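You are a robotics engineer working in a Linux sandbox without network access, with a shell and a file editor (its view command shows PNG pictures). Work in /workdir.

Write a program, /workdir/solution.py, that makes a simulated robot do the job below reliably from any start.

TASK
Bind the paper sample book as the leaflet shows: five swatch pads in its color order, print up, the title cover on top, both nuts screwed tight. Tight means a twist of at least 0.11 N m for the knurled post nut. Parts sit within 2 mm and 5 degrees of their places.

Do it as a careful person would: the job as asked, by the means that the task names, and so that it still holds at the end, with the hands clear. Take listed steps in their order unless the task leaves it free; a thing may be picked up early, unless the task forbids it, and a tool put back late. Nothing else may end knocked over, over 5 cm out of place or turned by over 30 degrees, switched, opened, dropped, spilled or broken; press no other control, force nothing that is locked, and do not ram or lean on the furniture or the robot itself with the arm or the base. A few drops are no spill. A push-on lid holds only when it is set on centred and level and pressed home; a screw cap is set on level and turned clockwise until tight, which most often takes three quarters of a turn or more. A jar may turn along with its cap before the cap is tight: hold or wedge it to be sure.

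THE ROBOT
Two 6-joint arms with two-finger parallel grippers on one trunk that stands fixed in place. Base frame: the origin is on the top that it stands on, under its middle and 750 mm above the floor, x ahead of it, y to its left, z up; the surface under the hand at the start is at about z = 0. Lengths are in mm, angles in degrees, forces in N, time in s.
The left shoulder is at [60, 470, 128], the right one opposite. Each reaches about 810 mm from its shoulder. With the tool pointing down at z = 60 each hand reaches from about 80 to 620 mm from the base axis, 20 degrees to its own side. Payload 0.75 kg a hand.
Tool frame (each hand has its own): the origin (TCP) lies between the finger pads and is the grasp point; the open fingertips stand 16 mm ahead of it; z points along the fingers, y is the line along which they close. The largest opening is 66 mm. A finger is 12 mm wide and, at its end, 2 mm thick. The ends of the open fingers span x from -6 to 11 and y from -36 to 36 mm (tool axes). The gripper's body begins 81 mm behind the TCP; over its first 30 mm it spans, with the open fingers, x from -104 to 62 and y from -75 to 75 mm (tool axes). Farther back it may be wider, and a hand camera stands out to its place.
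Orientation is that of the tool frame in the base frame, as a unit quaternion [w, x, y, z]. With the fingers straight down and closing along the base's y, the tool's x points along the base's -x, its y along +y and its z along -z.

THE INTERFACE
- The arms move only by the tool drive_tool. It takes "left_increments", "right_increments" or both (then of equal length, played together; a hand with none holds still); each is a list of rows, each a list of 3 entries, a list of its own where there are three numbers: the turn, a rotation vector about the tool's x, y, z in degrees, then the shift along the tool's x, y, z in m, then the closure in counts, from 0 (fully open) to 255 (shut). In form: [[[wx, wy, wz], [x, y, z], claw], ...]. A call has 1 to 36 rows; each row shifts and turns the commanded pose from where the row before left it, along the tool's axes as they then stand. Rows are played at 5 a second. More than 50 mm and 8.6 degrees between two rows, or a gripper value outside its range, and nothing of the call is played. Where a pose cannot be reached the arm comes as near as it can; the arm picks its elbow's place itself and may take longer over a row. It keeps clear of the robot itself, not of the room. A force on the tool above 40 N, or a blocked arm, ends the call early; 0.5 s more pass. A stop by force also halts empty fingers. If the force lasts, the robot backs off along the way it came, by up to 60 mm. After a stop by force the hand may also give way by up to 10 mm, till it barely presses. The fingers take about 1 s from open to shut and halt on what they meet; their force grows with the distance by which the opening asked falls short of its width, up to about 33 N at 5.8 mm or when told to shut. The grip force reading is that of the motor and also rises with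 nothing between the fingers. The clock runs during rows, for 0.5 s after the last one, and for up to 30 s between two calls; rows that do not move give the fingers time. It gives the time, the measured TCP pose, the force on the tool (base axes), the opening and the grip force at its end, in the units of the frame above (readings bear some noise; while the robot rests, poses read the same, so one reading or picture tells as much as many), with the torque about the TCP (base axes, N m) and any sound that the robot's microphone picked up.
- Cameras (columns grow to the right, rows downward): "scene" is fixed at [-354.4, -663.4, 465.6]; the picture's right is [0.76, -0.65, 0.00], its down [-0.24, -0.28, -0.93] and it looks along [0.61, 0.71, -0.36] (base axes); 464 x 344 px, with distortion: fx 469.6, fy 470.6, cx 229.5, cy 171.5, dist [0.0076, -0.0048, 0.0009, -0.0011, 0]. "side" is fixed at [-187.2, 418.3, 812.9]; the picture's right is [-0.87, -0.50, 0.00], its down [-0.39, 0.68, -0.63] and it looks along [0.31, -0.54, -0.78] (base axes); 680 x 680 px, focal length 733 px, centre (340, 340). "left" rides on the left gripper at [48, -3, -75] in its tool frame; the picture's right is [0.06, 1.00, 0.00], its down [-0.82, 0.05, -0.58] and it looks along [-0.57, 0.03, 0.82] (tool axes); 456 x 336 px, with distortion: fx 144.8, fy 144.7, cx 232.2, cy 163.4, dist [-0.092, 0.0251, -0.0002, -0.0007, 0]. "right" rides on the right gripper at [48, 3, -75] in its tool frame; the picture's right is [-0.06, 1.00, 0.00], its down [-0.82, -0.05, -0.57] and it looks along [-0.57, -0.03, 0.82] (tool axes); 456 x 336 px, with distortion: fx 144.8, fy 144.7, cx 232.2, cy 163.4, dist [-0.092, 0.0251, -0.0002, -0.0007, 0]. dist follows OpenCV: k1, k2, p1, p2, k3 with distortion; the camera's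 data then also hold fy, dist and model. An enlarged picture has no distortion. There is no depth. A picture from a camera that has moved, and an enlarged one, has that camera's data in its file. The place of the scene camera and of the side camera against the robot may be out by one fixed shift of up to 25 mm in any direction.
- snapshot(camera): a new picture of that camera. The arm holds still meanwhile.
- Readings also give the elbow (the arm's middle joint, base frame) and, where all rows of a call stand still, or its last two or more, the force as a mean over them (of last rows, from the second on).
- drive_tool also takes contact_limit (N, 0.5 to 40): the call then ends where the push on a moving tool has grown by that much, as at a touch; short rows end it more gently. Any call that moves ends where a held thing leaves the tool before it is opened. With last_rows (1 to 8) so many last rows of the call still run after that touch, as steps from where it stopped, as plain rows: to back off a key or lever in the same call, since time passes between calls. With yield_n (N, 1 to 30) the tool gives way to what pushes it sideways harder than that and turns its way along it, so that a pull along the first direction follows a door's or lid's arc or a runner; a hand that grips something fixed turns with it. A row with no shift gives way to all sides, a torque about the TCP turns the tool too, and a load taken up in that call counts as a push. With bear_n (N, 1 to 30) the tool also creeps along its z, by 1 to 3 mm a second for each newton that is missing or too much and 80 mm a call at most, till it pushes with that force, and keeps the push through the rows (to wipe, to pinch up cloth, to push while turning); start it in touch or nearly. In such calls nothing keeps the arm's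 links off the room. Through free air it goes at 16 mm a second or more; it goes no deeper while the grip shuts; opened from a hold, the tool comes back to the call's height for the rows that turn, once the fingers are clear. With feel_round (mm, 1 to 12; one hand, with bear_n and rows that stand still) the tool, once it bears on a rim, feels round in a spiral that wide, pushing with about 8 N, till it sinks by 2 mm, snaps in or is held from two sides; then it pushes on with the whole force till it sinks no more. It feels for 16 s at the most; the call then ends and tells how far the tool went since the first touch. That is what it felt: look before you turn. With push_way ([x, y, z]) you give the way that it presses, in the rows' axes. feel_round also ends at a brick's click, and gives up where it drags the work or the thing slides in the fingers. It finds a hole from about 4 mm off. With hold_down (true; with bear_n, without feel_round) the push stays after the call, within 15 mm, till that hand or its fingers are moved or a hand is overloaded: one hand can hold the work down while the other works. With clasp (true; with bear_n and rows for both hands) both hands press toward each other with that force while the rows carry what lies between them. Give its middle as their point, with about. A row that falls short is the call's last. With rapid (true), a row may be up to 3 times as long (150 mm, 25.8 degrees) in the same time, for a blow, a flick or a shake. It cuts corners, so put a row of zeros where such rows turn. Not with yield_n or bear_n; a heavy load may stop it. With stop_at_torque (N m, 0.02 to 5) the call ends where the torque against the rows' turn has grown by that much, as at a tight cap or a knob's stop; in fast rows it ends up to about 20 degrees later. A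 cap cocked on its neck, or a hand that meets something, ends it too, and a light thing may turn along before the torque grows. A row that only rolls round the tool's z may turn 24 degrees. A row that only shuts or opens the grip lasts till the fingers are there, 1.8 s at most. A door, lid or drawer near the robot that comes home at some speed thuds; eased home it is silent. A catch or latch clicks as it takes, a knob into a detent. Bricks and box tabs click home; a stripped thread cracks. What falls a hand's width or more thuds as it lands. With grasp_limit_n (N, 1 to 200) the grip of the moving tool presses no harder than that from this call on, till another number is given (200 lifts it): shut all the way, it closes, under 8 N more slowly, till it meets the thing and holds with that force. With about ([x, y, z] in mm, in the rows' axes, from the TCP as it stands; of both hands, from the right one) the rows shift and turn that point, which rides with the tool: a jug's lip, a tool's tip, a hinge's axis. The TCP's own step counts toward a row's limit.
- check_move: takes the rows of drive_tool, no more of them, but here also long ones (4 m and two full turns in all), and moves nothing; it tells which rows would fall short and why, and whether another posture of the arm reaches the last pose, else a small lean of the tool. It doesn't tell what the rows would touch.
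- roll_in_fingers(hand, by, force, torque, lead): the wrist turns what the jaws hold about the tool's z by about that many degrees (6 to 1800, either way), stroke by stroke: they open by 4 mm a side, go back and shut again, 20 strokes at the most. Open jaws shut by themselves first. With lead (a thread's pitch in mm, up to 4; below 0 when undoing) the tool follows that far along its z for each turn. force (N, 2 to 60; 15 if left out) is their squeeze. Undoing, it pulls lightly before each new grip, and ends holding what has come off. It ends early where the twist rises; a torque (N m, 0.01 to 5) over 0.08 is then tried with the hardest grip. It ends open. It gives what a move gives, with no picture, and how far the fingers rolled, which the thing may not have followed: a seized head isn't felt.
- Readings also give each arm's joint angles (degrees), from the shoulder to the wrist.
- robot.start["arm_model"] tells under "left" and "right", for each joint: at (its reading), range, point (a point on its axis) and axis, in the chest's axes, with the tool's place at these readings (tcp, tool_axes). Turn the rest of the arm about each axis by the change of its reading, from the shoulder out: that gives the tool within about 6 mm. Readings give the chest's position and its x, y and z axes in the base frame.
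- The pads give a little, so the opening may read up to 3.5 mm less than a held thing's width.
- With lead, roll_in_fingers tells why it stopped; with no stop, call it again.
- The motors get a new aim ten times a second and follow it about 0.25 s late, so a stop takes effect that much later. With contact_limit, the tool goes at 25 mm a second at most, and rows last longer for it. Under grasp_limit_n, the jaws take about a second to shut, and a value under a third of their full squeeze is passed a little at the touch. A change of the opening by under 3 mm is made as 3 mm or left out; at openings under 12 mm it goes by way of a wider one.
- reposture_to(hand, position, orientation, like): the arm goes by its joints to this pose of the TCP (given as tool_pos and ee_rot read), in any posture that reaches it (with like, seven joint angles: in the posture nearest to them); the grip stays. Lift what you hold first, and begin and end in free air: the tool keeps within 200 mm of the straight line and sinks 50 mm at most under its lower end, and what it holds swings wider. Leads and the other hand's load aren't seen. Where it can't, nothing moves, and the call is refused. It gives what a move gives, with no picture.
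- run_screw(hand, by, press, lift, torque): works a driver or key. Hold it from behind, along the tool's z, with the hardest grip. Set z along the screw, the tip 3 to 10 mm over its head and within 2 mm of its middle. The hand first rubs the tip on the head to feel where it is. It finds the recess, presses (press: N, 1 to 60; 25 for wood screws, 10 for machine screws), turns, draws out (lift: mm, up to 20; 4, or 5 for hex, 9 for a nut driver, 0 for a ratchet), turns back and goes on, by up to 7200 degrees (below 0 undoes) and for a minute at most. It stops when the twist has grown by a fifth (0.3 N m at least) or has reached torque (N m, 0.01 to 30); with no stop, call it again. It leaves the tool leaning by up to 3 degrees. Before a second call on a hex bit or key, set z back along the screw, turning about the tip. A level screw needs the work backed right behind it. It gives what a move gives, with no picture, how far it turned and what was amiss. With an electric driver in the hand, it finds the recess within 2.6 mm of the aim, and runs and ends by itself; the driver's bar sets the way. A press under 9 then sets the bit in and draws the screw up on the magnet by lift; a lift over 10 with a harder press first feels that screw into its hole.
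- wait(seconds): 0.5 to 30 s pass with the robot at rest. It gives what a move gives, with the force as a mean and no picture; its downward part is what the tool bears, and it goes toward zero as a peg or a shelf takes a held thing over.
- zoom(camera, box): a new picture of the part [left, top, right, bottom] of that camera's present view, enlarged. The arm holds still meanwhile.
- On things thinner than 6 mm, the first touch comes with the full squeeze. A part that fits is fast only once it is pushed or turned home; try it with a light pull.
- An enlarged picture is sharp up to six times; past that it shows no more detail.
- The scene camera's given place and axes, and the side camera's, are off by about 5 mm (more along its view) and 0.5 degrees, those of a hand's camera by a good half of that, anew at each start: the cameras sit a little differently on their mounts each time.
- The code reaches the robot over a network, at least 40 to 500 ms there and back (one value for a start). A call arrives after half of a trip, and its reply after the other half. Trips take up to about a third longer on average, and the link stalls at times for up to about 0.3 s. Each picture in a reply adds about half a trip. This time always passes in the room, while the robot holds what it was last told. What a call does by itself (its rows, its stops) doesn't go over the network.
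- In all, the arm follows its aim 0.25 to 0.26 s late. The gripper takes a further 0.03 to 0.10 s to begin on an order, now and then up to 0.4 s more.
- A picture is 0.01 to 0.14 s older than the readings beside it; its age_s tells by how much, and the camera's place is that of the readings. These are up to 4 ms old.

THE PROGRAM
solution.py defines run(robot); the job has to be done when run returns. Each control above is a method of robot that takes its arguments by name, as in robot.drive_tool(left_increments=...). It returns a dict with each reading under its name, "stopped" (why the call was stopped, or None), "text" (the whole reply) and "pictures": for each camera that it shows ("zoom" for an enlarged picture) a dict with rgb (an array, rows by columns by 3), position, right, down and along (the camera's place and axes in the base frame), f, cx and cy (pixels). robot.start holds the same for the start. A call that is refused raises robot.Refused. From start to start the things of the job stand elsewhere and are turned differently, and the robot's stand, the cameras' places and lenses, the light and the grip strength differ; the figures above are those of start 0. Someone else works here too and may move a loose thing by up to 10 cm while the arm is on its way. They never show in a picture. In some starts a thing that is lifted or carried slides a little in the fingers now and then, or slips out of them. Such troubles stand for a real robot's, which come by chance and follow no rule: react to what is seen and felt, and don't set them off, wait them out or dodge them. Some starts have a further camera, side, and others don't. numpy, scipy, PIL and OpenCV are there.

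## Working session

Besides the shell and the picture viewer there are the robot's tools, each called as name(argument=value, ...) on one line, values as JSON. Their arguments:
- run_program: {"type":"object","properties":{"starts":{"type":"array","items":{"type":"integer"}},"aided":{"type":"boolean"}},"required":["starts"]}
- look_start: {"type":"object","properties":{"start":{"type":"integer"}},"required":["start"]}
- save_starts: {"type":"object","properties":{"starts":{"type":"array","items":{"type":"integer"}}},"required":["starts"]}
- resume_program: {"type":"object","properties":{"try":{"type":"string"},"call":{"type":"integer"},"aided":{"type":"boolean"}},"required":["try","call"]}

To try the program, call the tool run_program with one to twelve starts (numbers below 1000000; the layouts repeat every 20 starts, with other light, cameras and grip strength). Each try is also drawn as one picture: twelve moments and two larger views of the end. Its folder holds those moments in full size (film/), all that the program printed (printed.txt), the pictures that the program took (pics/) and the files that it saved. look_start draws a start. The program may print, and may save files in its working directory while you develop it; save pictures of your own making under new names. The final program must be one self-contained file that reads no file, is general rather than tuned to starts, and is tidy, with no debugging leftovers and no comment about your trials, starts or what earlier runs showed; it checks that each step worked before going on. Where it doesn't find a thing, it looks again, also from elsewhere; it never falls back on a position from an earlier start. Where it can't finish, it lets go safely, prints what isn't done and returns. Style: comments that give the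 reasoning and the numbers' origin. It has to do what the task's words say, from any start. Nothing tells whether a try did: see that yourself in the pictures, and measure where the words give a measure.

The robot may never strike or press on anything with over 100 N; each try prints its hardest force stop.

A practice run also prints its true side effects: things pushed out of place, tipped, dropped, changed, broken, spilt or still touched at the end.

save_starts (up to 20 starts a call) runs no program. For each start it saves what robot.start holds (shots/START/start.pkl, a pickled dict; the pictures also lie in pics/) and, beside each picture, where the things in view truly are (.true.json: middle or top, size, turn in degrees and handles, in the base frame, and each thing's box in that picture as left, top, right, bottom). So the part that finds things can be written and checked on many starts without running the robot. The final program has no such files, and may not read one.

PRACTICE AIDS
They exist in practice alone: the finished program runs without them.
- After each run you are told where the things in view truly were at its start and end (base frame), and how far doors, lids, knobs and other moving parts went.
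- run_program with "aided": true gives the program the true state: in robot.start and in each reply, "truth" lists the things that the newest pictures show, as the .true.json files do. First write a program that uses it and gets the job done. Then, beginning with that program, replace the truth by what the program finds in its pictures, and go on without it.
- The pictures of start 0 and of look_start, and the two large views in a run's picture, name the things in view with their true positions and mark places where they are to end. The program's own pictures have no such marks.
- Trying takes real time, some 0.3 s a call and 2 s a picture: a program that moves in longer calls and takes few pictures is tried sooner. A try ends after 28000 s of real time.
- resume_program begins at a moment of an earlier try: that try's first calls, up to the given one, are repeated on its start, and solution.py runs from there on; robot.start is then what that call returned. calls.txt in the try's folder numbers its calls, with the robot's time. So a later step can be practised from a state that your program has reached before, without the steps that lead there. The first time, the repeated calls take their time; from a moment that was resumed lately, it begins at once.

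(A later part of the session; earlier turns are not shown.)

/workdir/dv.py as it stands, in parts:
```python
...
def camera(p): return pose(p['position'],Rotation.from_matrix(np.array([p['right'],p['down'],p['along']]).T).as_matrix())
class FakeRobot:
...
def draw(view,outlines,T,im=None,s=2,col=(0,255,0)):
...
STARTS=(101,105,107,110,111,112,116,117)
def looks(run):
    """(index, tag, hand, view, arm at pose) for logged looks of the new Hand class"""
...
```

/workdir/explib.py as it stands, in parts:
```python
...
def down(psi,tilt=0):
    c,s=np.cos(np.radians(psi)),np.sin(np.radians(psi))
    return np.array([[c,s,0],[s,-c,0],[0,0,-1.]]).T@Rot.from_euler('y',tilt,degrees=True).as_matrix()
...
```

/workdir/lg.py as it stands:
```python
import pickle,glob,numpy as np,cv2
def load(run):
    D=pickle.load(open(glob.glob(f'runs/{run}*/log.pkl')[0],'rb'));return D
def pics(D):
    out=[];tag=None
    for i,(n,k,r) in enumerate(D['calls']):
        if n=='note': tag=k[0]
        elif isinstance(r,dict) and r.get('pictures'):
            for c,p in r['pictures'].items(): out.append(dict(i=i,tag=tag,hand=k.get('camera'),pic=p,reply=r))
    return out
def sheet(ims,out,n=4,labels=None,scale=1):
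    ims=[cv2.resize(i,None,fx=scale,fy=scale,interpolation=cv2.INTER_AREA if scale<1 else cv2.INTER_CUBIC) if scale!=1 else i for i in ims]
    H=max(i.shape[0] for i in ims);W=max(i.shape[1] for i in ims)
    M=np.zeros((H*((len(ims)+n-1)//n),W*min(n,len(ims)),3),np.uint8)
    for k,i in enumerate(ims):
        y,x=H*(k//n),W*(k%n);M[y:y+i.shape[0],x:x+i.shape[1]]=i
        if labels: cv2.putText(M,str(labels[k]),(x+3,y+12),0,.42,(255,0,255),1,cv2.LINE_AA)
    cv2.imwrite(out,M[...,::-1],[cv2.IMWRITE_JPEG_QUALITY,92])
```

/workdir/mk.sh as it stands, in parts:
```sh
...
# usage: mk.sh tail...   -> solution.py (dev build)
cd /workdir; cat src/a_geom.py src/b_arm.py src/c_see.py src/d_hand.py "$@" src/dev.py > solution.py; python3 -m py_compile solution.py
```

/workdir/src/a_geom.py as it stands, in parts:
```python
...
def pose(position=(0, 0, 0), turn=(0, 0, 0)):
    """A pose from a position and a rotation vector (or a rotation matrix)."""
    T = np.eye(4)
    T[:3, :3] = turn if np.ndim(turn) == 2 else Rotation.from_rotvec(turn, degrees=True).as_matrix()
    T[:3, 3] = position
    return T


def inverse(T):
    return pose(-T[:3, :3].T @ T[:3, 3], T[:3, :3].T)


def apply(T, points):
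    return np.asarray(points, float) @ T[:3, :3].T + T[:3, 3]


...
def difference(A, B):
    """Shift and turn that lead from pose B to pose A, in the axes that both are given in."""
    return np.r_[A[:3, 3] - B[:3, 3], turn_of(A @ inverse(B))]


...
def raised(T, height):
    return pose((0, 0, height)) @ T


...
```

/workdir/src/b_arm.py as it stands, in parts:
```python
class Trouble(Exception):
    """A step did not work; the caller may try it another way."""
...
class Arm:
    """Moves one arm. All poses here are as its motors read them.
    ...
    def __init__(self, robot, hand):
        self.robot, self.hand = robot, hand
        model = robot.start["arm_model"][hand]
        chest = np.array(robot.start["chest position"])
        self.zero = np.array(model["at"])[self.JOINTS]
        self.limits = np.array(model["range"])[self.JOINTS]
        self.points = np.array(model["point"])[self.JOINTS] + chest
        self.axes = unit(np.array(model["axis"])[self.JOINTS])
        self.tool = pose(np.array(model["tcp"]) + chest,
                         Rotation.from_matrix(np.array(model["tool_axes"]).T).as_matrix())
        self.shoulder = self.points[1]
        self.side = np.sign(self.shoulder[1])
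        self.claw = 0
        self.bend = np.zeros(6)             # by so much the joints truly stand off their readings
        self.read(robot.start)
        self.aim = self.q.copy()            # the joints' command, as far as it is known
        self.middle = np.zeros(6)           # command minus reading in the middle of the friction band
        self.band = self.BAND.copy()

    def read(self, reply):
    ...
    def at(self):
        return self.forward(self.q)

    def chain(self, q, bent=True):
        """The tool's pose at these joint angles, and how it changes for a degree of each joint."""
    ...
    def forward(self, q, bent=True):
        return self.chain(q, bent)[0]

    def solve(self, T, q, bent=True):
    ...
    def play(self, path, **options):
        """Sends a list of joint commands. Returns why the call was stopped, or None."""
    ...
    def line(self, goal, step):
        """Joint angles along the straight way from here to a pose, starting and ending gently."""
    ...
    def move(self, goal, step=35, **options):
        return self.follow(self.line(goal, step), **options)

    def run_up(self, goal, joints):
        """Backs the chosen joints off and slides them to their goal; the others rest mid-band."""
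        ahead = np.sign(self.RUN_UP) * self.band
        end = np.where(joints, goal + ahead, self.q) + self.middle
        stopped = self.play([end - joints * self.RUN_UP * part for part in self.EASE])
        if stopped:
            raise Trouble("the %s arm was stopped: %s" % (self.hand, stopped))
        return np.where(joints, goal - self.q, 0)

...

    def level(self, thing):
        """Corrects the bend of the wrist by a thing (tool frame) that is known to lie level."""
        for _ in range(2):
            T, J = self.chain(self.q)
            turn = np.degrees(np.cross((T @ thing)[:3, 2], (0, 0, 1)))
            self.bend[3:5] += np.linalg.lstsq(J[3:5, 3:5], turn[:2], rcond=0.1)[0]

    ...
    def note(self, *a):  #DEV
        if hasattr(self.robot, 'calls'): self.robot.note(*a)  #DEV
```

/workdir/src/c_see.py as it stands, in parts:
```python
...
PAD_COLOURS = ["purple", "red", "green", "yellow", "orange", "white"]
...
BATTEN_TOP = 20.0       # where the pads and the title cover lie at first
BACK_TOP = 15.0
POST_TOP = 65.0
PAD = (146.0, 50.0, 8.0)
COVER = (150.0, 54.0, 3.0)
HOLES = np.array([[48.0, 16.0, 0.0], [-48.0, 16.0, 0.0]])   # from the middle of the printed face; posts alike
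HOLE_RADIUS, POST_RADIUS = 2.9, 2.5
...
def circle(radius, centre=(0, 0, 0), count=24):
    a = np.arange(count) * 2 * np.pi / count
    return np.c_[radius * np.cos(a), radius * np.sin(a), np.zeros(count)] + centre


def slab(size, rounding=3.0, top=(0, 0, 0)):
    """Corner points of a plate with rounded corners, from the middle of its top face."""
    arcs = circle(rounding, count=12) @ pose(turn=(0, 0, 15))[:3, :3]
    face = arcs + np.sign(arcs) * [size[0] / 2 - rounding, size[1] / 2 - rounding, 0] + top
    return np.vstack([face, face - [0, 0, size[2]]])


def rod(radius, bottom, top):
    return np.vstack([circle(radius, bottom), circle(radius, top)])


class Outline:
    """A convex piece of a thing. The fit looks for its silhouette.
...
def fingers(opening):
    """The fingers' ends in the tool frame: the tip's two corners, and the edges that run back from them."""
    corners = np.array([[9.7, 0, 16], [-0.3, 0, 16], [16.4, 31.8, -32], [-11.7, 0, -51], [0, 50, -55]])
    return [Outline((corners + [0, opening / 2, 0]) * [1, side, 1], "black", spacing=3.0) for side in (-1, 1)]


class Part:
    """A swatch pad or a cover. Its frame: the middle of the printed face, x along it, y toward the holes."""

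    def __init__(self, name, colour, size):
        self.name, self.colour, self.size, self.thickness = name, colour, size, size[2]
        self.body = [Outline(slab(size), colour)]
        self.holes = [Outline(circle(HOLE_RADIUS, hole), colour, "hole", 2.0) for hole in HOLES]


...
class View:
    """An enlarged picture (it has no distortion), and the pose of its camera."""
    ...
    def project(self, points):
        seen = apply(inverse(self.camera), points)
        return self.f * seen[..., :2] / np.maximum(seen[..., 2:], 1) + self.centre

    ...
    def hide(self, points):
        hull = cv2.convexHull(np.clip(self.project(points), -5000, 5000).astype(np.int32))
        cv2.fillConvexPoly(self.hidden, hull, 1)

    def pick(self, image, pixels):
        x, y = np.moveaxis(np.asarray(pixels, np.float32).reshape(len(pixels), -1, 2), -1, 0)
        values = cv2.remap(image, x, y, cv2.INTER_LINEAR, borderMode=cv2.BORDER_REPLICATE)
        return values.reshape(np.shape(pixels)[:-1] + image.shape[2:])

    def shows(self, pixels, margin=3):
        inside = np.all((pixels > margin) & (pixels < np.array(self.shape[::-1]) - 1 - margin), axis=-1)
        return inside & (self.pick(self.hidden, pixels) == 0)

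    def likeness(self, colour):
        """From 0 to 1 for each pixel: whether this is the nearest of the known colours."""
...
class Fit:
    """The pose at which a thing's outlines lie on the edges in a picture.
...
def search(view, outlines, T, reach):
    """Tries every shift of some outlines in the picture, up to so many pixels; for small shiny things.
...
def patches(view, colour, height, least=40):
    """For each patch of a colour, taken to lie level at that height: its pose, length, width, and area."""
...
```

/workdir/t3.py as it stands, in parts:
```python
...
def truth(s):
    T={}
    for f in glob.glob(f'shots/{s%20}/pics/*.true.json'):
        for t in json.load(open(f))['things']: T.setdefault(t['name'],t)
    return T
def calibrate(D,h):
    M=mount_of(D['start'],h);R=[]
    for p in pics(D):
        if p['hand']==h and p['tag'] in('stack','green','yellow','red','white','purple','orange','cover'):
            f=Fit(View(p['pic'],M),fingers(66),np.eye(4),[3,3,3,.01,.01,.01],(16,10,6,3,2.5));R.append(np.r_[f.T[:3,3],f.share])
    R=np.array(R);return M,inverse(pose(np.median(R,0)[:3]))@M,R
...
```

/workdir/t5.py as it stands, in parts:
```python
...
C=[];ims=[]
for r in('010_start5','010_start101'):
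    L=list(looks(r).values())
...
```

View /workdir/v/t2.jpg

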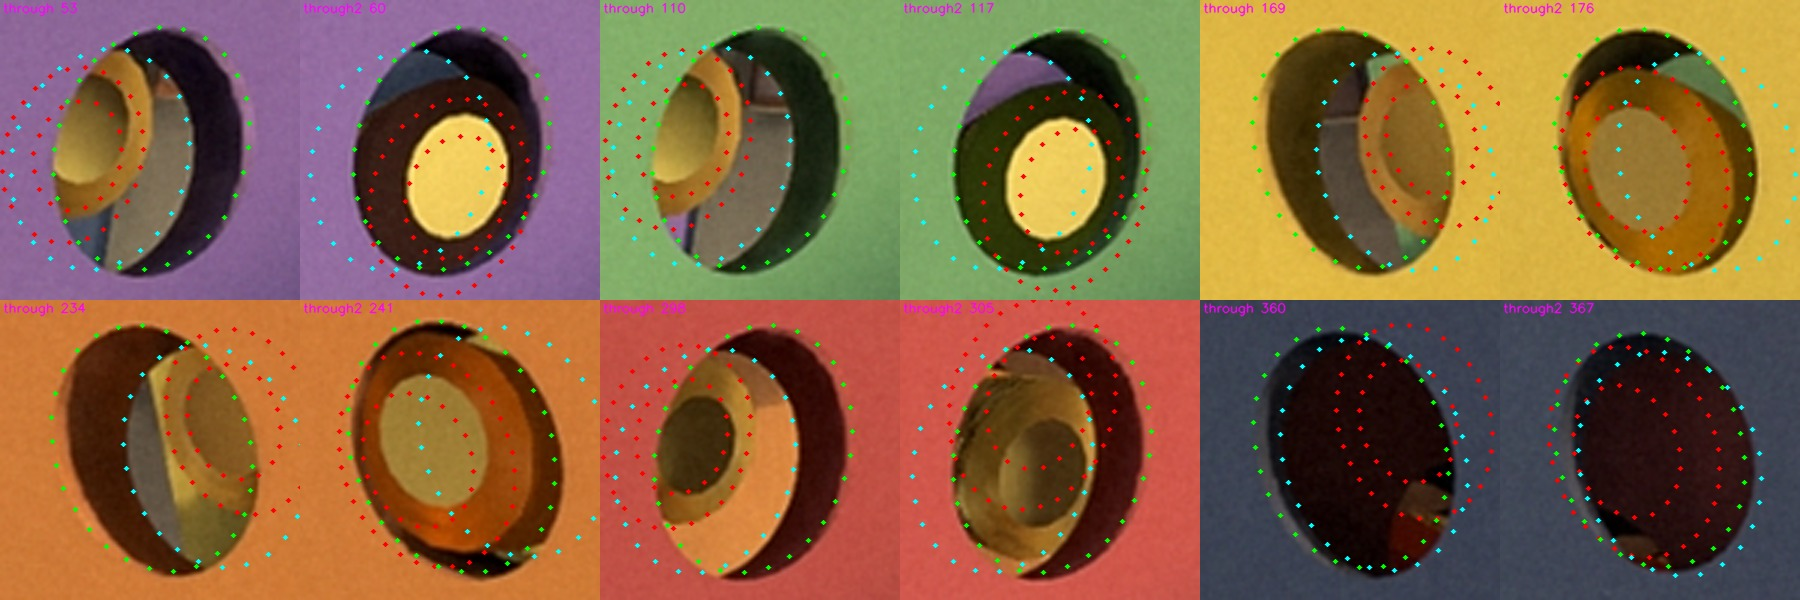

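View /workdir/v/t1.jpg

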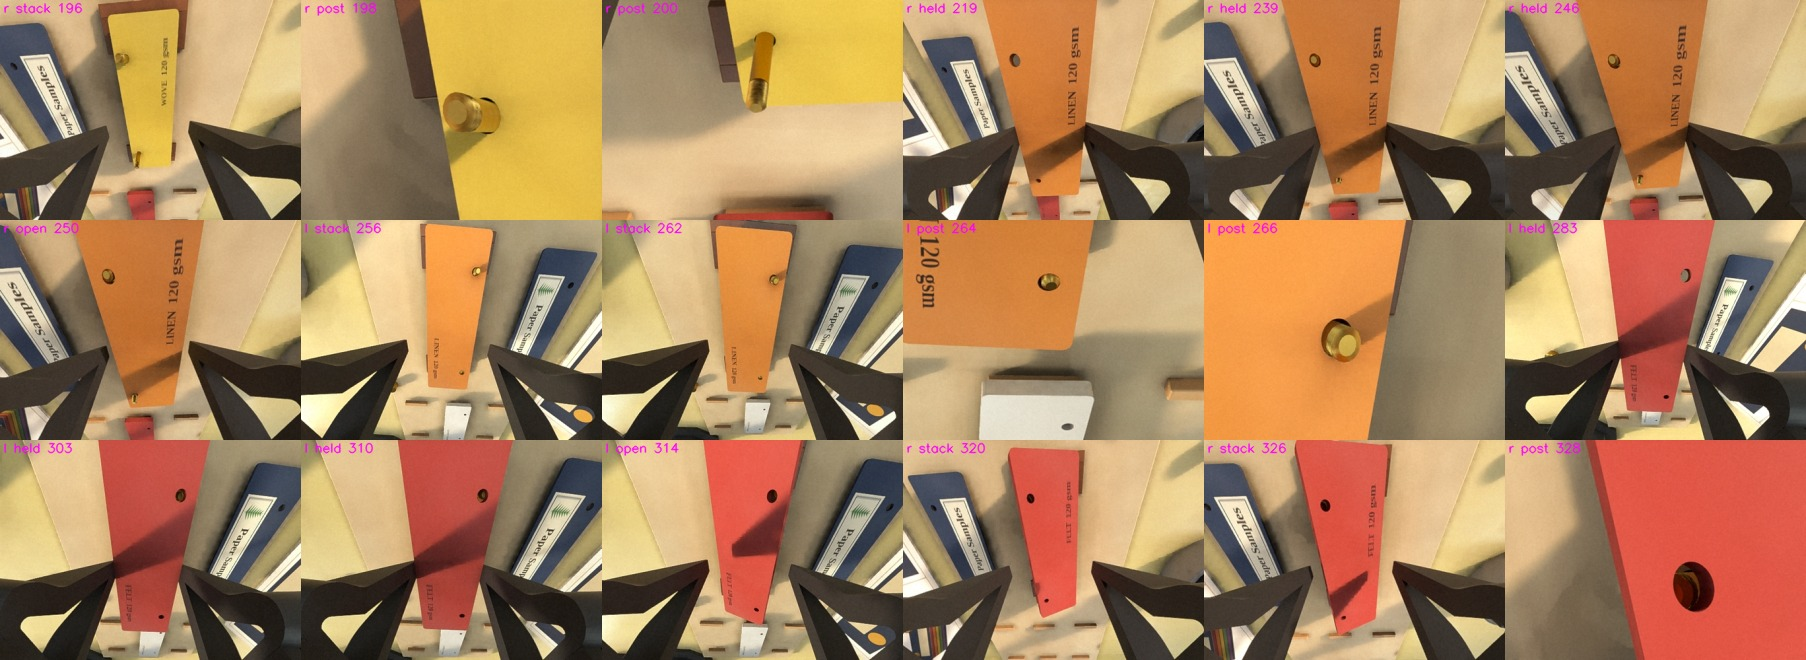

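```bash
cd /workdir && cat > t7.py <<'E'
from dv import *
import sys
D=load(sys.argv[1]);A={h:Arm(FakeRobot(D['start']),h) for h in('left','right')}
cmd={h:A[h].as_read.copy() for h in A};aim={h:A[h].q.copy() for h in A}
lo,hi=int(sys.argv[2]),int(sys.argv[3])
for i,(n,k,r) in enumerate(D['calls']):
    if n=='note' and lo<=i<=hi and k[0]=='hover': print(k)
    if n!='drive_tool': continue
    h=[x for x in k if x.endswith('increments')][0].split('_')[0];a=A[h];first=None
    for w,t,c in k[h+'_increments']:
        cmd[h]=cmd[h]@pose(np.array(t)*1000,w)
        if first is None: first=cmd[h]
    q0=a.q.copy();a.read(r);aim[h]=a.solve(cmd[h],a.q)
    if lo<=i<=hi: print(i,h[0],len(k[h+'_increments']),'moved',a.q-q0,'aim-q',aim[h]-a.q,'tcp',a.at[:3,3])
E
python3 t7.py 011 38 56; python3 t7.py 011 283 300; python3 t7.py 011 219 236
```

```text
39 l 4 moved [-0.53 -0.25  4.26  0.76 -5.11 -1.22] aim-q [-0.33 -1.97  0.75  0.83 -0.61 -0.2 ] tcp [223.1 -46.5  98.8]
40 l 8 moved [-0.    0.14  2.63  0.47 -2.63  0.55] aim-q [ 0.14  0.48  0.17  0.44 -0.13  0.11] tcp [221.1 -45.4  83.9]
41 l 8 moved [ 0.27 -0.13 -0.96 -0.59  0.73  0.23] aim-q [ 0.02  0.4   0.55  0.64 -0.39 -0.2 ] tcp [221.1 -47.   90.1]
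42 l 8 moved [-0.06  0.02 -0.22 -0.15  0.16 -0.35] aim-q [-0.03 -0.73  0.22  0.6  -0.26  0.12] tcp [222.2 -47.   91.1]
43 l 8 moved [-0.2   0.05  0.51  0.37 -0.61 -0.2 ] aim-q [ 0.21  0.29  0.49  0.56 -0.08  0.27] tcp [222.8 -46.8  88. ]
44 l 8 moved [ 0.07  0.12 -0.25  0.25  0.38  0.04] aim-q [-0.08 -0.92  0.3   0.65 -0.24 -0.06] tcp [221.2 -46.9  88.2]
45 l 8 moved [-0.07 -0.03  0.06 -0.31  0.38  0.07] aim-q [ 0.06 -0.77 -0.01  0.82 -0.38 -0.09] tcp [222.3 -44.9  88.1]
46 l 8 moved [ 0.03 -0.04  0.05  0.52 -0.52  0.1 ] aim-q [-0.04 -0.76 -0.    0.6  -0.03 -0.12] tcp [220.9 -47.1  88.4]
47 l 8 moved [-0.03  0.02 -0.22 -0.26  0.2  -0.15] aim-q [ 0.03 -0.82  0.27  0.7  -0.13  0.13] tcp [222.1 -46.9  89.3]
48 l 8 moved [ 0.02  0.02 -0.23  0.1   0.42  0.02] aim-q [-0.03 -0.82  0.28  0.71 -0.27 -0.04] tcp [221.4 -46.6  90.3]
49 l 8 moved [ 0.03 -0.11 -0.01  0.05  0.23  0.03] aim-q [-0.03 -0.69  0.06  0.53 -0.31 -0.05] tcp [220.8 -46.1  91.4]
('hover', 9, np.float64(0.6240020038503967), np.float64(7.5889528641701816))
55 l 8 moved [-0.01  1.38  0.04  0.06 -0.03  0.02] aim-q [ 0.01  0.34 -0.03  0.52  0.   -0.04] tcp [220.4 -45.1  78.2]
284 l 5 moved [ 0.14 -1.14  5.56  1.04 -6.41 -0.04] aim-q [-0.11 -2.25  1.15  0.77 -0.71 -0.48] tcp [218.4 -44.1 116.6]
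285 l 8 moved [-0.04  0.16  1.83  0.21 -2.1   0.18] aim-q [-0.01  0.11  0.93  0.77 -0.5  -0.28] tcp [218.  -43.8 105.8]
286 l 8 moved [-0.01 -0.07  0.22 -0.17 -0.3  -0.55] aim-q [-0.16 -0.98  0.31  0.59 -0.26 -0.09] tcp [218.7 -43.7 105.3]
287 l 8 moved [ 0.01  0.13  0.1  -0.11  0.08  0.11] aim-q [-0.18 -1.18  0.42  0.62 -0.22 -0.12] tcp [218.7 -42.9 103.4]
288 l 8 moved [-0.28 -0.15 -0.19  0.26  0.24 -0.5 ] aim-q [ 0.14  0.25  0.57  0.64 -0.17  0.25] tcp [220.4 -42.4 105.8]
289 l 8 moved [ 0.    0.04 -0.18  0.19  0.28  0.29] aim-q [-0.08 -1.    0.49  0.86 -0.77 -0.04] tcp [219.7 -42.4 106.3]
290 l 8 moved [ 0.04 -0.01 -0.16  0.18 -0.2   0.16] aim-q [-0.12 -0.95  0.47  0.8  -0.66 -0.35] tcp [219.2 -44.  107.4]
291 l 8 moved [-0.   -0.04 -0.11 -0.11 -0.05  0.02] aim-q [-0.07 -0.92  0.42  0.82 -0.47 -0.23] tcp [219.8 -44.5 108.4]
292 l 8 moved [-0.04 -0.05 -0.19  0.3   0.49 -0.33] aim-q [-0.04 -0.91  0.5   0.55 -0.73 -0.06] tcp [218.9 -43.9 109.7]
293 l 8 moved [ 0.28  0.28  0.27 -0.44 -0.75  0.59] aim-q [-0.05  0.1   0.73  0.54 -0.22 -0.44] tcp [218.2 -45.5 105.9]
294 l 8 moved [-0.03  0.03 -0.2  -0.26  0.6  -0.61] aim-q [-0.12 -1.05  0.52  0.39 -0.55  0.14] tcp [218.9 -44.  106.4]
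('hover', 9, np.float64(0.8201363286935216), np.float64(4.968850282492056))
300 l 8 moved [ 0.02  1.41 -0.24 -0.08 -0.1   0.09] aim-q [-0.17  0.09  0.56  0.43 -0.17 -0.33] tcp [219.2 -44.6  94.5]
220 r 4 moved [-0.38  0.5   3.63  1.23 -4.63 -1.1 ] aim-q [-0.22  0.27  0.69  0.61 -0.73 -0.4 ] tcp [220.6 -34.9  95.7]
221 r 8 moved [-0.04  0.34  1.29  0.04 -2.14  0.14] aim-q [ 0.15  0.52  0.47  0.5  -0.54  0.04] tcp [221.1 -34.3  86.6]
222 r 8 moved [ 0.02 -0.07  0.08  0.5  -0.08 -0.39] aim-q [-0.04 -0.57 -0.01  0.25 -0.56  0.2 ] tcp [219.4 -33.7  86.8]
223 r 8 moved [ 0.02  0.    0.01 -0.74 -0.46  0.25] aim-q [-0.03 -0.64  0.06  0.8  -0.23  0.07] tcp [222.1 -33.1  86.7]
224 r 8 moved [-0.    0.01 -0.01  0.39 -0.04 -0.05] aim-q [-0.01 -0.64  0.08  0.64 -0.02 -0.05] tcp [221.  -32.5  86.7]
225 r 8 moved [ 0.02  0.04  0.01  0.15  0.27 -0.1 ] aim-q [-0.04 -0.67  0.06  0.37 -0.07  0.  ] tcp [220.  -33.2  86.3]
226 r 8 moved [ 0.02 -0.    0.03 -0.24  0.32  0.11] aim-q [-0.04 -0.63  0.04  0.7  -0.35  0.15] tcp [220.1 -34.6  86.1]
227 r 8 moved [ 0.02  0.01  0.03  0.06 -0.19  0.  ] aim-q [-0.04 -0.64  0.04  0.49 -0.36 -0.07] tcp [219.9 -34.   85.9]
228 r 8 moved [ 0.02 -0.03  0.19  0.   -0.16  0.02] aim-q [-0.04 -0.61 -0.11  0.56 -0.31 -0.09] tcp [219.6 -34.3  85.2]
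229 r 8 moved [ 0.03 -0.04  0.04 -0.21 -0.17  0.34] aim-q [-0.04 -0.59  0.03  0.66 -0.41 -0.06] tcp [220.2 -34.1  85.3]
230 r 8 moved [ 0.    0.01 -0.01  0.06 -0.15 -0.02] aim-q [-0.02 -0.64  0.08  0.46 -0.39 -0.16] tcp [220.2 -33.5  85.3]
('hover', 9, np.float64(0.3550546175093221), np.float64(4.699965593278705))
236 r 8 moved [-0.05  1.82  0.1   0.26 -0.26 -0.18] aim-q [ 0.04  0.75 -0.03  0.26  0.1  -0.01] tcp [219.4 -34.5  70.1]
```

```bash
cd /workdir && python3 - <<'E'
s=open('src/b_arm.py').read()
i=s.index('    def run_up(');j=s.index('    def level(')
s=s[:i]+'''    def run_up(self, goal, joints, gain=0.0):
        """Backs the chosen joints off and slides them to their goal; learns from what they miss it by."""
        end = np.where(joints, goal + self.lag, self.aim)
        stopped = self.play([end - joints * self.RUN_UP * part for part in self.EASE])
        if stopped:
            raise Trouble("the %s arm was stopped: %s" % (self.hand, stopped))
        self.lag += gain * joints * (goal - self.q)
        self.middle = np.where(joints, self.lag - np.sign(self.RUN_UP) * self.BAND, self.middle)

    def hover(self, goal, height, points, tolerance):
        """Comes to rest so far over a pose that the shoulder joint alone can bring the tool down to it.

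        points (tool frame) are to arrive within the tolerance, sideways. The wrist joints make up for what
        the big joints miss, as their levers are short. Each run-up scatters by about 0.4 mm, so it is
        repeated till one is good. Returns the shoulder's angle at the pose."""
        q = self.solve(goal, self.q)
        above = q + self.SHOULDER * height / self.chain(q)[1][2, 1]

        def misses(wrist=(0, 0, 0)):
            there = self.forward(np.where(self.SHOULDER, q, self.q + np.r_[0, 0, 0, wrist]))
            return (apply(there, points) - apply(goal, points))[:, :2]

        def too_high():
            return np.min(apply(self.at, points)[:, 2] - apply(goal, points)[:, 2]) - height

        if np.abs(difference(self.forward(above), self.at)).max() > 6:
            self.move(raised(self.forward(above), 10))
            self.lag = self.middle + np.sign(self.RUN_UP) * self.BAND
        for attempt in range(24):
            gain = max(1 / (1 + attempt), 0.3)
            nudge = least_squares(lambda x: np.r_[misses(x).ravel(), 0.1 * x], np.zeros(3)).x
            if not -1.5 < too_high() < 2.5 or np.abs(nudge).max() > 0.9:
                self.run_up(above, np.ones(6, bool), gain)
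            elif np.linalg.norm(misses(), axis=1).max() > tolerance * (1 + attempt / 24):
                need = np.abs(nudge) / [1, 1, 3]        # the last joint's lever is the shortest
                self.run_up(self.q + np.r_[0, 0, 0, nudge], np.r_[0, 0, 0, need] > 0.4 * need.max(), gain)
            else:
                break
        self.note('hover', attempt, np.linalg.norm(misses(), axis=1).max(), too_high())  #DEV
        return q[1]

    def sink(self, angle, further=0.0):
        """Lowers the tool by the shoulder joint alone, to that angle and so many mm further."""
        self.run_up(self.SHOULDER * (angle - further / self.chain(self.q)[1][2, 1]), self.SHOULDER)

'''+s[j:]
s=s.replace("        self.band = self.BAND.copy()\n","        self.lag = np.sign(self.RUN_UP) * self.BAND     # and at the end of a run-up\n").replace('self.band','self.BAND')
open('src/b_arm.py','w').write(s)

s=open('src/c_see.py').read()
s=s.replace('''BACK_TOP = 15.0
POST_TOP = 65.0
''','''BACK_TOP = 14.5
POST_HEIGHT = 50.7      # above the back cover
''')
s=s.replace('''class Part:
    """A swatch pad or a cover. Its frame: the middle of the printed face, x along it, y toward the holes."""
''','''# The two wooden corners that the back cover lies in, and a post's end from its flat tip down.
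NEST = [Outline(slab((31.7, 72.4, 3), 0.3, (68.35 * end, 0, 0.7)), "wood") for end in (-1, 1)]
POST_END = [Outline(circle(1.55), spacing=2.5),
            Outline(np.vstack([circle(1.55), rod(POST_RADIUS, (0, 0, -7), (0, 0, -1))]), spacing=3.0)]
HALF_TURN = pose(turn=(0, 0, 180))


class Part:
    """A swatch pad or a cover. Its frame: the middle of the printed face, x along it, y toward the holes."""
''')
s+='''

def find_slabs(view, colour, outlines, height):
    """Fits a pad or cover to each large patch of its colour; the best fits come first.

    A patch may be cut off by a finger or the picture's border, so each of its ends is tried as the true one."""
    fits = []
    for T, length, width, area in patches(view, colour, height)[:3]:
        if 0.3 < area / (PAD[0] * PAD[1]) < 2.5:
            spare = (PAD[0] - length) / 2
            for shift in (0, spare, -spare) if abs(spare) > 8 else (0,):
                fit = Fit(view, outlines, T @ pose((shift, 0, 0)), [15, 15, 15, 6, 6, 10])
                if fit.share > 0.5 and fit.count > 25:
                    fits.append(fit)
    return sorted(fits, key=lambda fit: -fit.count * fit.share)


def find_part(view, part, height):
    """The pose of a part that lies in view, or None; and whether its holes were plain to see."""
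    for fit in find_slabs(view, part.colour, part.body, height):
        label = 1 - view.pick(view.likeness("navy"), view.project(apply(fit.T, LABEL))).mean()
        if fit.share > 0.65 and (part.colour != "navy" or label > 0.4):
            sides = [(darkness_of_holes(view, T), i, T) for i, T in enumerate((fit.T, fit.T @ HALF_TURN))]
            (less, _, _), (more, _, T) = sorted(sides)
            return T, more - less > 0.15
    return None, False


def darkness_of_holes(view, T):
    """By how much the places of the holes are darker than the paper round them (log)."""
    spots = apply(T, [np.vstack([circle(1.0, hole, 8), circle(6.0, hole, 8)]) for hole in HOLES])
    pixels = view.project(spots)
    light = np.log(view.pick(view.rgb, pixels).sum(axis=2) + 24)
    dark = np.median(light[:, 8:], axis=1) - light[:, :8].mean(axis=1)
    return np.sum(dark * view.shows(pixels).all(axis=1))


def find_back_cover(view):
    """The back cover's pose in its nest, or None. The posts tell which way round it lies."""
    posts = [Outline(rod(POST_RADIUS, hole, hole + [0, 0, POST_HEIGHT]), spacing=2.0) for hole in HOLES]
    for fit in find_slabs(view, "navy", NEST, BACK_TOP):
        if view.pick(view.likeness("navy"), view.project(apply(fit.T, LABEL))).mean() > 0.7:
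            return max((fit.T, fit.T @ HALF_TURN), key=lambda T: search(view, posts, T, 3)[1])
    return None
'''
s=s.replace('HALF_TURN = pose(turn=(0, 0, 180))\n','HALF_TURN = pose(turn=(0, 0, 180))\nLABEL = np.array([(x, y, 0) for x in range(-40, 41, 5) for y in (-3, 0, 3)])   # white on the title cover only\n')
open('src/c_see.py','w').write(s)
E
cat > t8.py <<'E'
from t3 import *
import time
parts={c:Part(c,c,PAD) for c in PAD_COLOURS};parts['title']=Part('title','navy',COVER)
for s in STARTS[:8]:
    D=load('008_start%d'%s);TR=truth(s)
    for h in('left','right'):
        M,M2,R=calibrate(D,h)
        for p in pics(D):
            if p['hand']!=h or p['tag'] not in ['stack','nuts','red','white']: continue
            tool=camera(p['pic'])@inverse(M);v=View(p['pic'],tool@M2)
            for o in fingers(62): v.hide(apply(tool,o.corners+[2,0,2]))
            t0=time.time();out=[]
            B=find_back_cover(v)
            def err(T,n):
                t=TR[n];d=difference(T,pose((*t['centre'][:2],T[2,3]),(0,0,t['yaw'])));return '%.0f/%.0f'%(np.linalg.norm(d[:2]),abs(d[5]))
            if B is not None: out.append('back '+err(B,'back cover'))
            for n,part in parts.items():
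                T,sure=find_part(v,part,20+part.thickness)
                if T is not None: out.append(n+('' if sure else '?')+' '+err(T,'title cover' if n=='title' else n+' swatch pad'))
            print(s,h[0],p['tag'],'|',', '.join(out),'| %.1fs'%(time.time()-t0))
E
python3 t8.py
```

```text
101 l red | purple 1/1, red 1/1, green? 45/1 | 0.1s
101 l stack | back 1/1, title? 45/1 | 0.1s
101 r white | yellow 8/0, orange 8/0, white 8/0 | 0.1s
101 r stack | back 8/1, title? 47/179 | 0.1s
101 r nuts | back 23/1, yellow 15/1 | 0.1s
105 l red | purple 9/2, red 8/2, green 12/2 | 0.1s
105 l stack | title? 51/177 | 0.1s
105 r white | yellow 11/3, orange 3/3, white 6/3 | 0.1s
105 r stack | back 7/3, title? 47/3 | 0.1s
105 r nuts | back 12/2, green? 16/3, yellow? 20/2, white 241/3, title 10/3 | 0.1s
107 l red | purple 1/2, red 2/2, green? 48/2 | 0.1s
107 l stack | back 3/2, title? 48/2 | 0.1s
107 r white | yellow? 36/8, orange 1/4, white 6/4 | 0.2s
107 r stack | back 9/4 | 0.1s
107 r nuts | back 6/4, green? 8/4, yellow? 20/176, white 243/5, title 2/5 | 0.3s
110 l red | purple? 47/176, red 6/4, green? 9/4 | 0.1s
110 l stack | white? 290/3, title? 44/6 | 0.1s
110 r white | yellow 4/0, orange 5/0, white 5/0 | 0.1s
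110 r stack | back 7/0 | 0.0s
110 r nuts | back 12/1, red? 9/1, green? 21/179, yellow? 12/1, white 233/1, title 12/1 | 0.1s
111 l red | purple 10/1, red 9/1, green 7/1 | 0.1s
111 l stack | white 231/0 | 0.1s
111 r white | yellow? 29/173, orange 5/3, white 8/3 | 0.1s
111 r stack | back 10/2, white? 230/174 | 0.1s
111 r nuts | back 12/2, red 15/2, green 16/1, yellow? 21/2, white 237/3 | 0.3s
112 l red | purple 3/4, red 2/4, green? 45/176 | 0.1s
112 l stack | back 2/4, title? 42/176 | 0.1s
112 r white | yellow 2/1, orange 1/1, white 2/1 | 0.1s
112 r stack | back 3/1, title? 47/180 | 0.1s
112 r nuts | green 4/2, yellow? 2/179, orange? 4/178, white? 253/1, title 3/0 | 0.2s
116 l red | back 7/2, purple 8/0, red 8/0, green? 45/179 | 0.1s
116 l stack | white? 289/3, title? 45/1 | 0.1s
116 r white | yellow 3/3, orange 10/3, white 7/3 | 0.1s
116 r stack | back 10/3 | 0.0s
116 r nuts | back 17/2, yellow 16/3, white 259/3, title 21/2 | 0.2s
117 l red | back 11/3, purple 4/3, red 7/3, green? 44/177 | 0.3s
117 l stack | title? 41/177 | 0.3s
117 r white | yellow 20/4, orange? 54/176, white 16/4 | 0.1s
117 r stack | back 18/3, white? 204/8 | 0.1s
117 r nuts | back 27/2, red? 31/177, green? 20/177, yellow 33/2, white? 232/174, title 24/3 | 0.1s
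```

```bash
cd /workdir && cat > t9.py <<'E'
from t3 import *
ims=[]
for s,h,tag in((105,'left','stack'),(110,'left','stack'),(111,'left','stack'),(112,'right','nuts'),(117,'left','stack'),(116,'left','stack')):
    D=load('008_start%d'%s);M,M2,R=calibrate(D,h)
    p=[p for p in pics(D) if p['hand']==h and p['tag']==tag][0]
    tool=camera(p['pic'])@inverse(M);v=View(p['pic'],tool@M2)
    for o in fingers(62): v.hide(apply(tool,o.corners+[2,0,2]))
    print(s,[(np.round(x[1:]),x[0][:2,3]) for x in patches(v,'navy',BACK_TOP)[:2]])
    F=find_slabs(v,'navy',NEST,BACK_TOP);print([(f.share,f.count) for f in F])
    g=[x for x in patches(v,'navy',BACK_TOP) if x[1]>130][0][0];f=Fit(v,NEST,g,[15,15,15,6,6,10]);print(f.share)
    ims+=[draw(v,NEST,f.T,s=1),np.uint8(np.dstack([v.likeness('wood'),v.likeness('white'),v.likeness('navy')])*255)]
sheet(ims,'v/t1.jpg',4)
E
python3 t9.py
```

```text
105 [(array([ 155.,   55., 7770.]), array([218.23, -47.66])), (array([  91.,   56., 2525.]), array([333.17, -14.66]))]
[]
0.46296296296296297
110 [(array([ 145.,   52., 6918.]), array([228.97, -43.15])), (array([ 114.,   61., 2824.]), array([342.24,  -9.1 ]))]
[]
0.304635761589404
111 [(array([ 132.,   48., 3420.]), array([226.17, -42.2 ])), (array([ 42.,  20., 713.]), array([331.77,  19.91]))]
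[(0.624113475177305, 88)]
0.624113475177305
112 [(array([ 107.,   51., 4678.]), array([273.38, -11.52])), (array([ 148.,   52., 2876.]), array([388.34,  17.11]))]
[]
0.0
117 [(array([ 145.,   53., 6974.]), array([230.54, -32.82])), (array([ 109.,   59., 2650.]), array([345.85, -12.91]))]
[]
0.27672955974842767
116 [(array([ 146.,   54., 7147.]), array([227.22, -27.98])), (array([ 120.,   56., 2824.]), array([340.32,  -7.11]))]
[]
0.38235294117647056
```

View /workdir/v/t1.jpg

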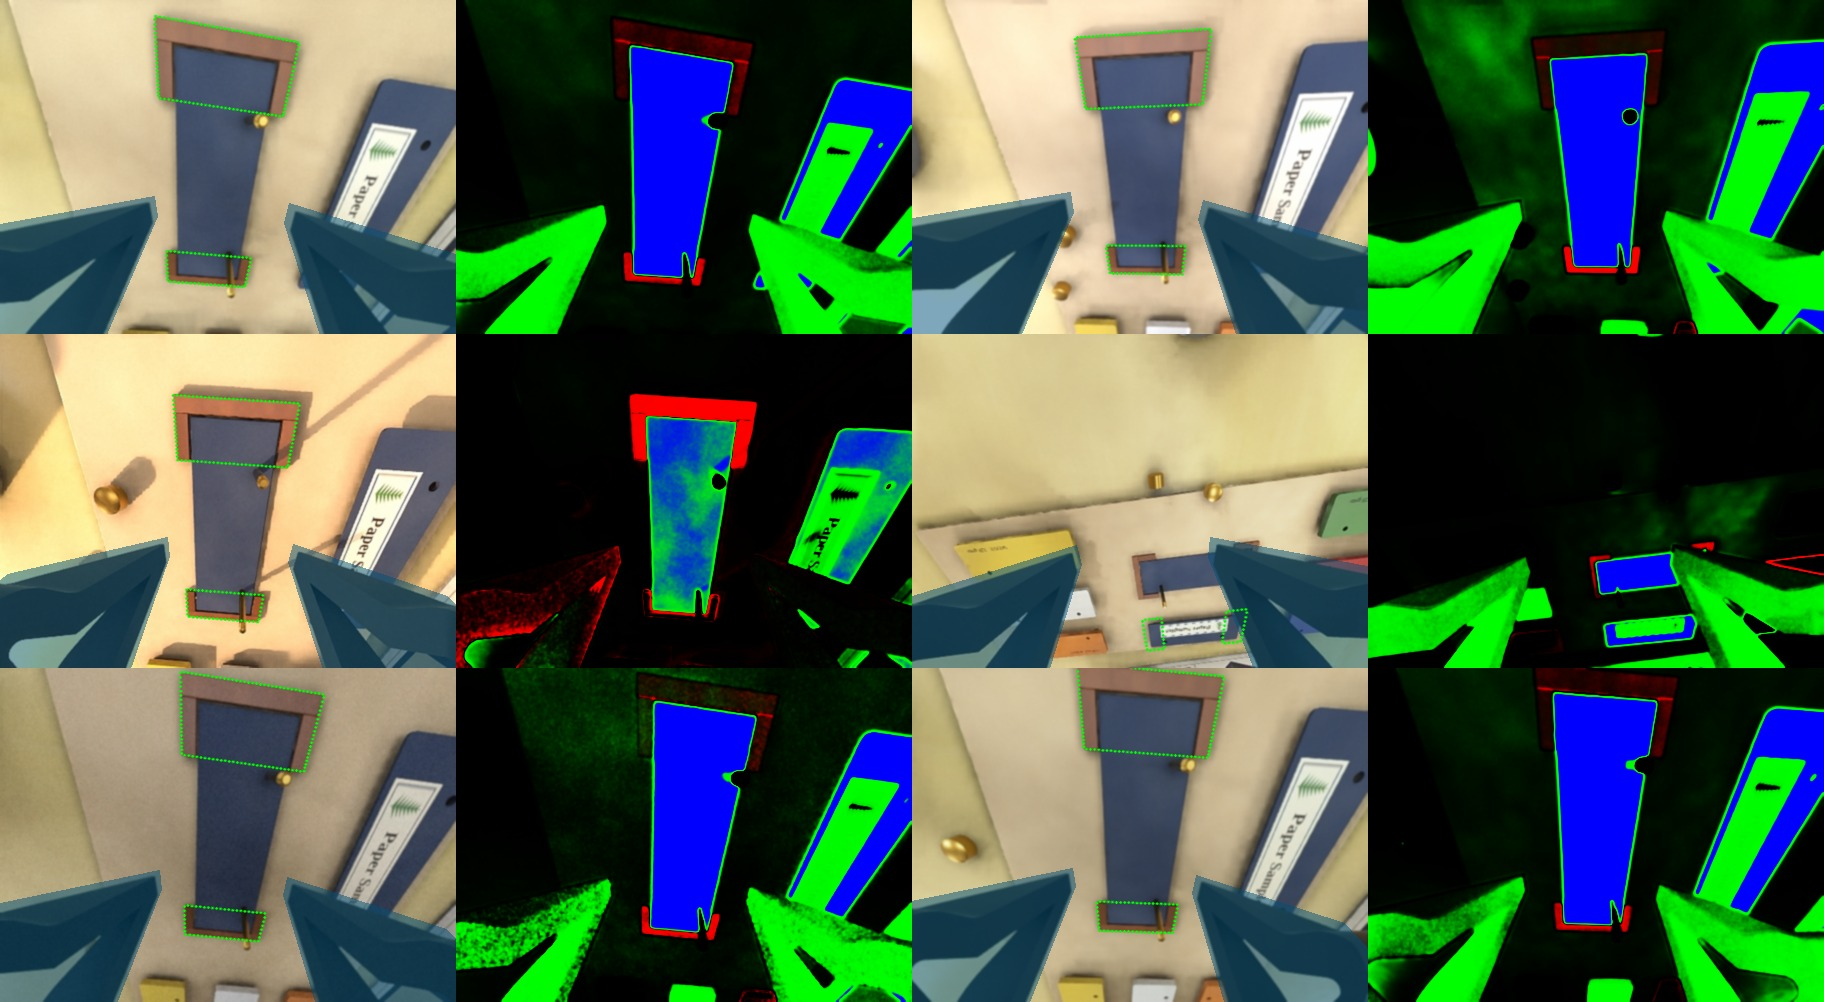

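```bash
cd /workdir && cat > t9.py <<'E'
from t3 import *
St={}
def add(n,v,T,pts):
    u=v.project(apply(T,pts));m=v.shows(u)
    if m.sum()<3: return
    u=u[m];t=v.pick(v.tint,u);b=np.log(v.pick(v.rgb,u).max(1)/np.median(v.rgb))
    St.setdefault(n,[]).append(np.c_[t,b])
grid=np.array([(x,y,0) for x in range(-66,67,6) for y in(5,9,21)if abs(abs(x)-48)>7],float)
nest=[Outline(o.corners,None,'edge') for o in NEST]
def do(v,tag):
    for c in PAD_COLOURS:
        T,sure=find_part(v,Part(c,c,PAD),28)
        if sure and abs(T[2,3]-28)<20: add(c,v,T,grid)
    if tag=='stack':
        P=[x for x in patches(v,'navy',BACK_TOP) if x[1]>125 and x[3]>3300]
        if P:
            f=Fit(v,NEST,P[0][0],[15,15,15,6,6,10])
            add('wood',v,f.T,np.array([(x*s,y,0) for s in(-1,1) for x,y in[(80,k) for k in range(-30,31,6)]+[(x,y) for x in(58,66,74) for y in(-32.5,32.5)]],float))
            add('navy',v,f.T,grid*[1,.3,1]);add('board',v,f.T,np.array([(x,y,0) for x in range(-60,61,10) for y in(-48,48)],float))
for s in STARTS:
    D=load('008_start%d'%s)
    for h in('left','right'):
        M,M2,R=calibrate(D,h)
        for p in pics(D):
            if p['hand']!=h or p['tag'] not in ['stack']+PAD_COLOURS: continue
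            tool=camera(p['pic'])@inverse(M);v=View(p['pic'],tool@M2)
            for o in fingers(62): v.hide(apply(tool,o.corners+[2,0,2]))
            do(v,p['tag'])
for r in('010_start5','010_start101'):
    for o in looks(r).values():
        if o['tag'] in('stack','survey'): do(o['v'],o['tag'])
im=np.full((900,900,3),255,np.uint8)
col=dict(purple=(150,60,200),red=(255,0,0),green=(0,180,0),yellow=(200,200,0),orange=(255,140,0),white=(150,150,150),wood=(120,60,20),navy=(0,0,160),board=(0,200,200))
for k in np.arange(-.6,1.3,.2):
    cv2.line(im,(int(300+k*500),0),(int(300+k*500),900),(220,220,220));cv2.line(im,(0,int(580-k*500)),(900,int(580-k*500)),(220,220,220));cv2.putText(im,'%.1f'%k,(int(300+k*500),895),0,.4,(0,0,0));cv2.putText(im,'%.1f'%k,(0,int(580-k*500)),0,.4,(0,0,0))
for n,a in St.items():
    a=np.vstack(a);print(n,len(a),np.percentile(a,[1,50,99],axis=0).T.ravel())
    for t in a: cv2.circle(im,(int(300+t[0]*500),int(580-t[1]*500)),1,col[n],-1)
sheet([im],'v/t1.jpg')
E
python3 t9.py
```

```text
purple 745 [ 0.22  0.27  0.41 -0.48 -0.41 -0.29 -0.04  0.14  0.36]
red 976 [0.71 0.82 0.97 0.01 0.08 0.19 0.03 0.28 0.66]
green 609 [-0.34 -0.29 -0.15  0.34  0.4   0.51 -0.36  0.04  0.29]
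wood 807 [ 0.24  0.38  0.58  0.1   0.29  0.74 -0.43 -0.03  0.2 ]
navy 1224 [-0.19 -0.13 -0.   -0.31 -0.25 -0.14 -0.6  -0.43 -0.28]
board 588 [0.07 0.12 0.18 0.16 0.22 0.34 0.19 0.37 0.55]
yellow 857 [0.1  0.14 0.2  0.74 0.82 0.94 0.   0.35 0.64]
white 1031 [-0.08  0.01  0.07 -0.21  0.03  0.09 -0.52  0.37  0.61]
orange 771 [0.38 0.45 0.5  0.49 0.62 0.7  0.13 0.32 0.52]
```

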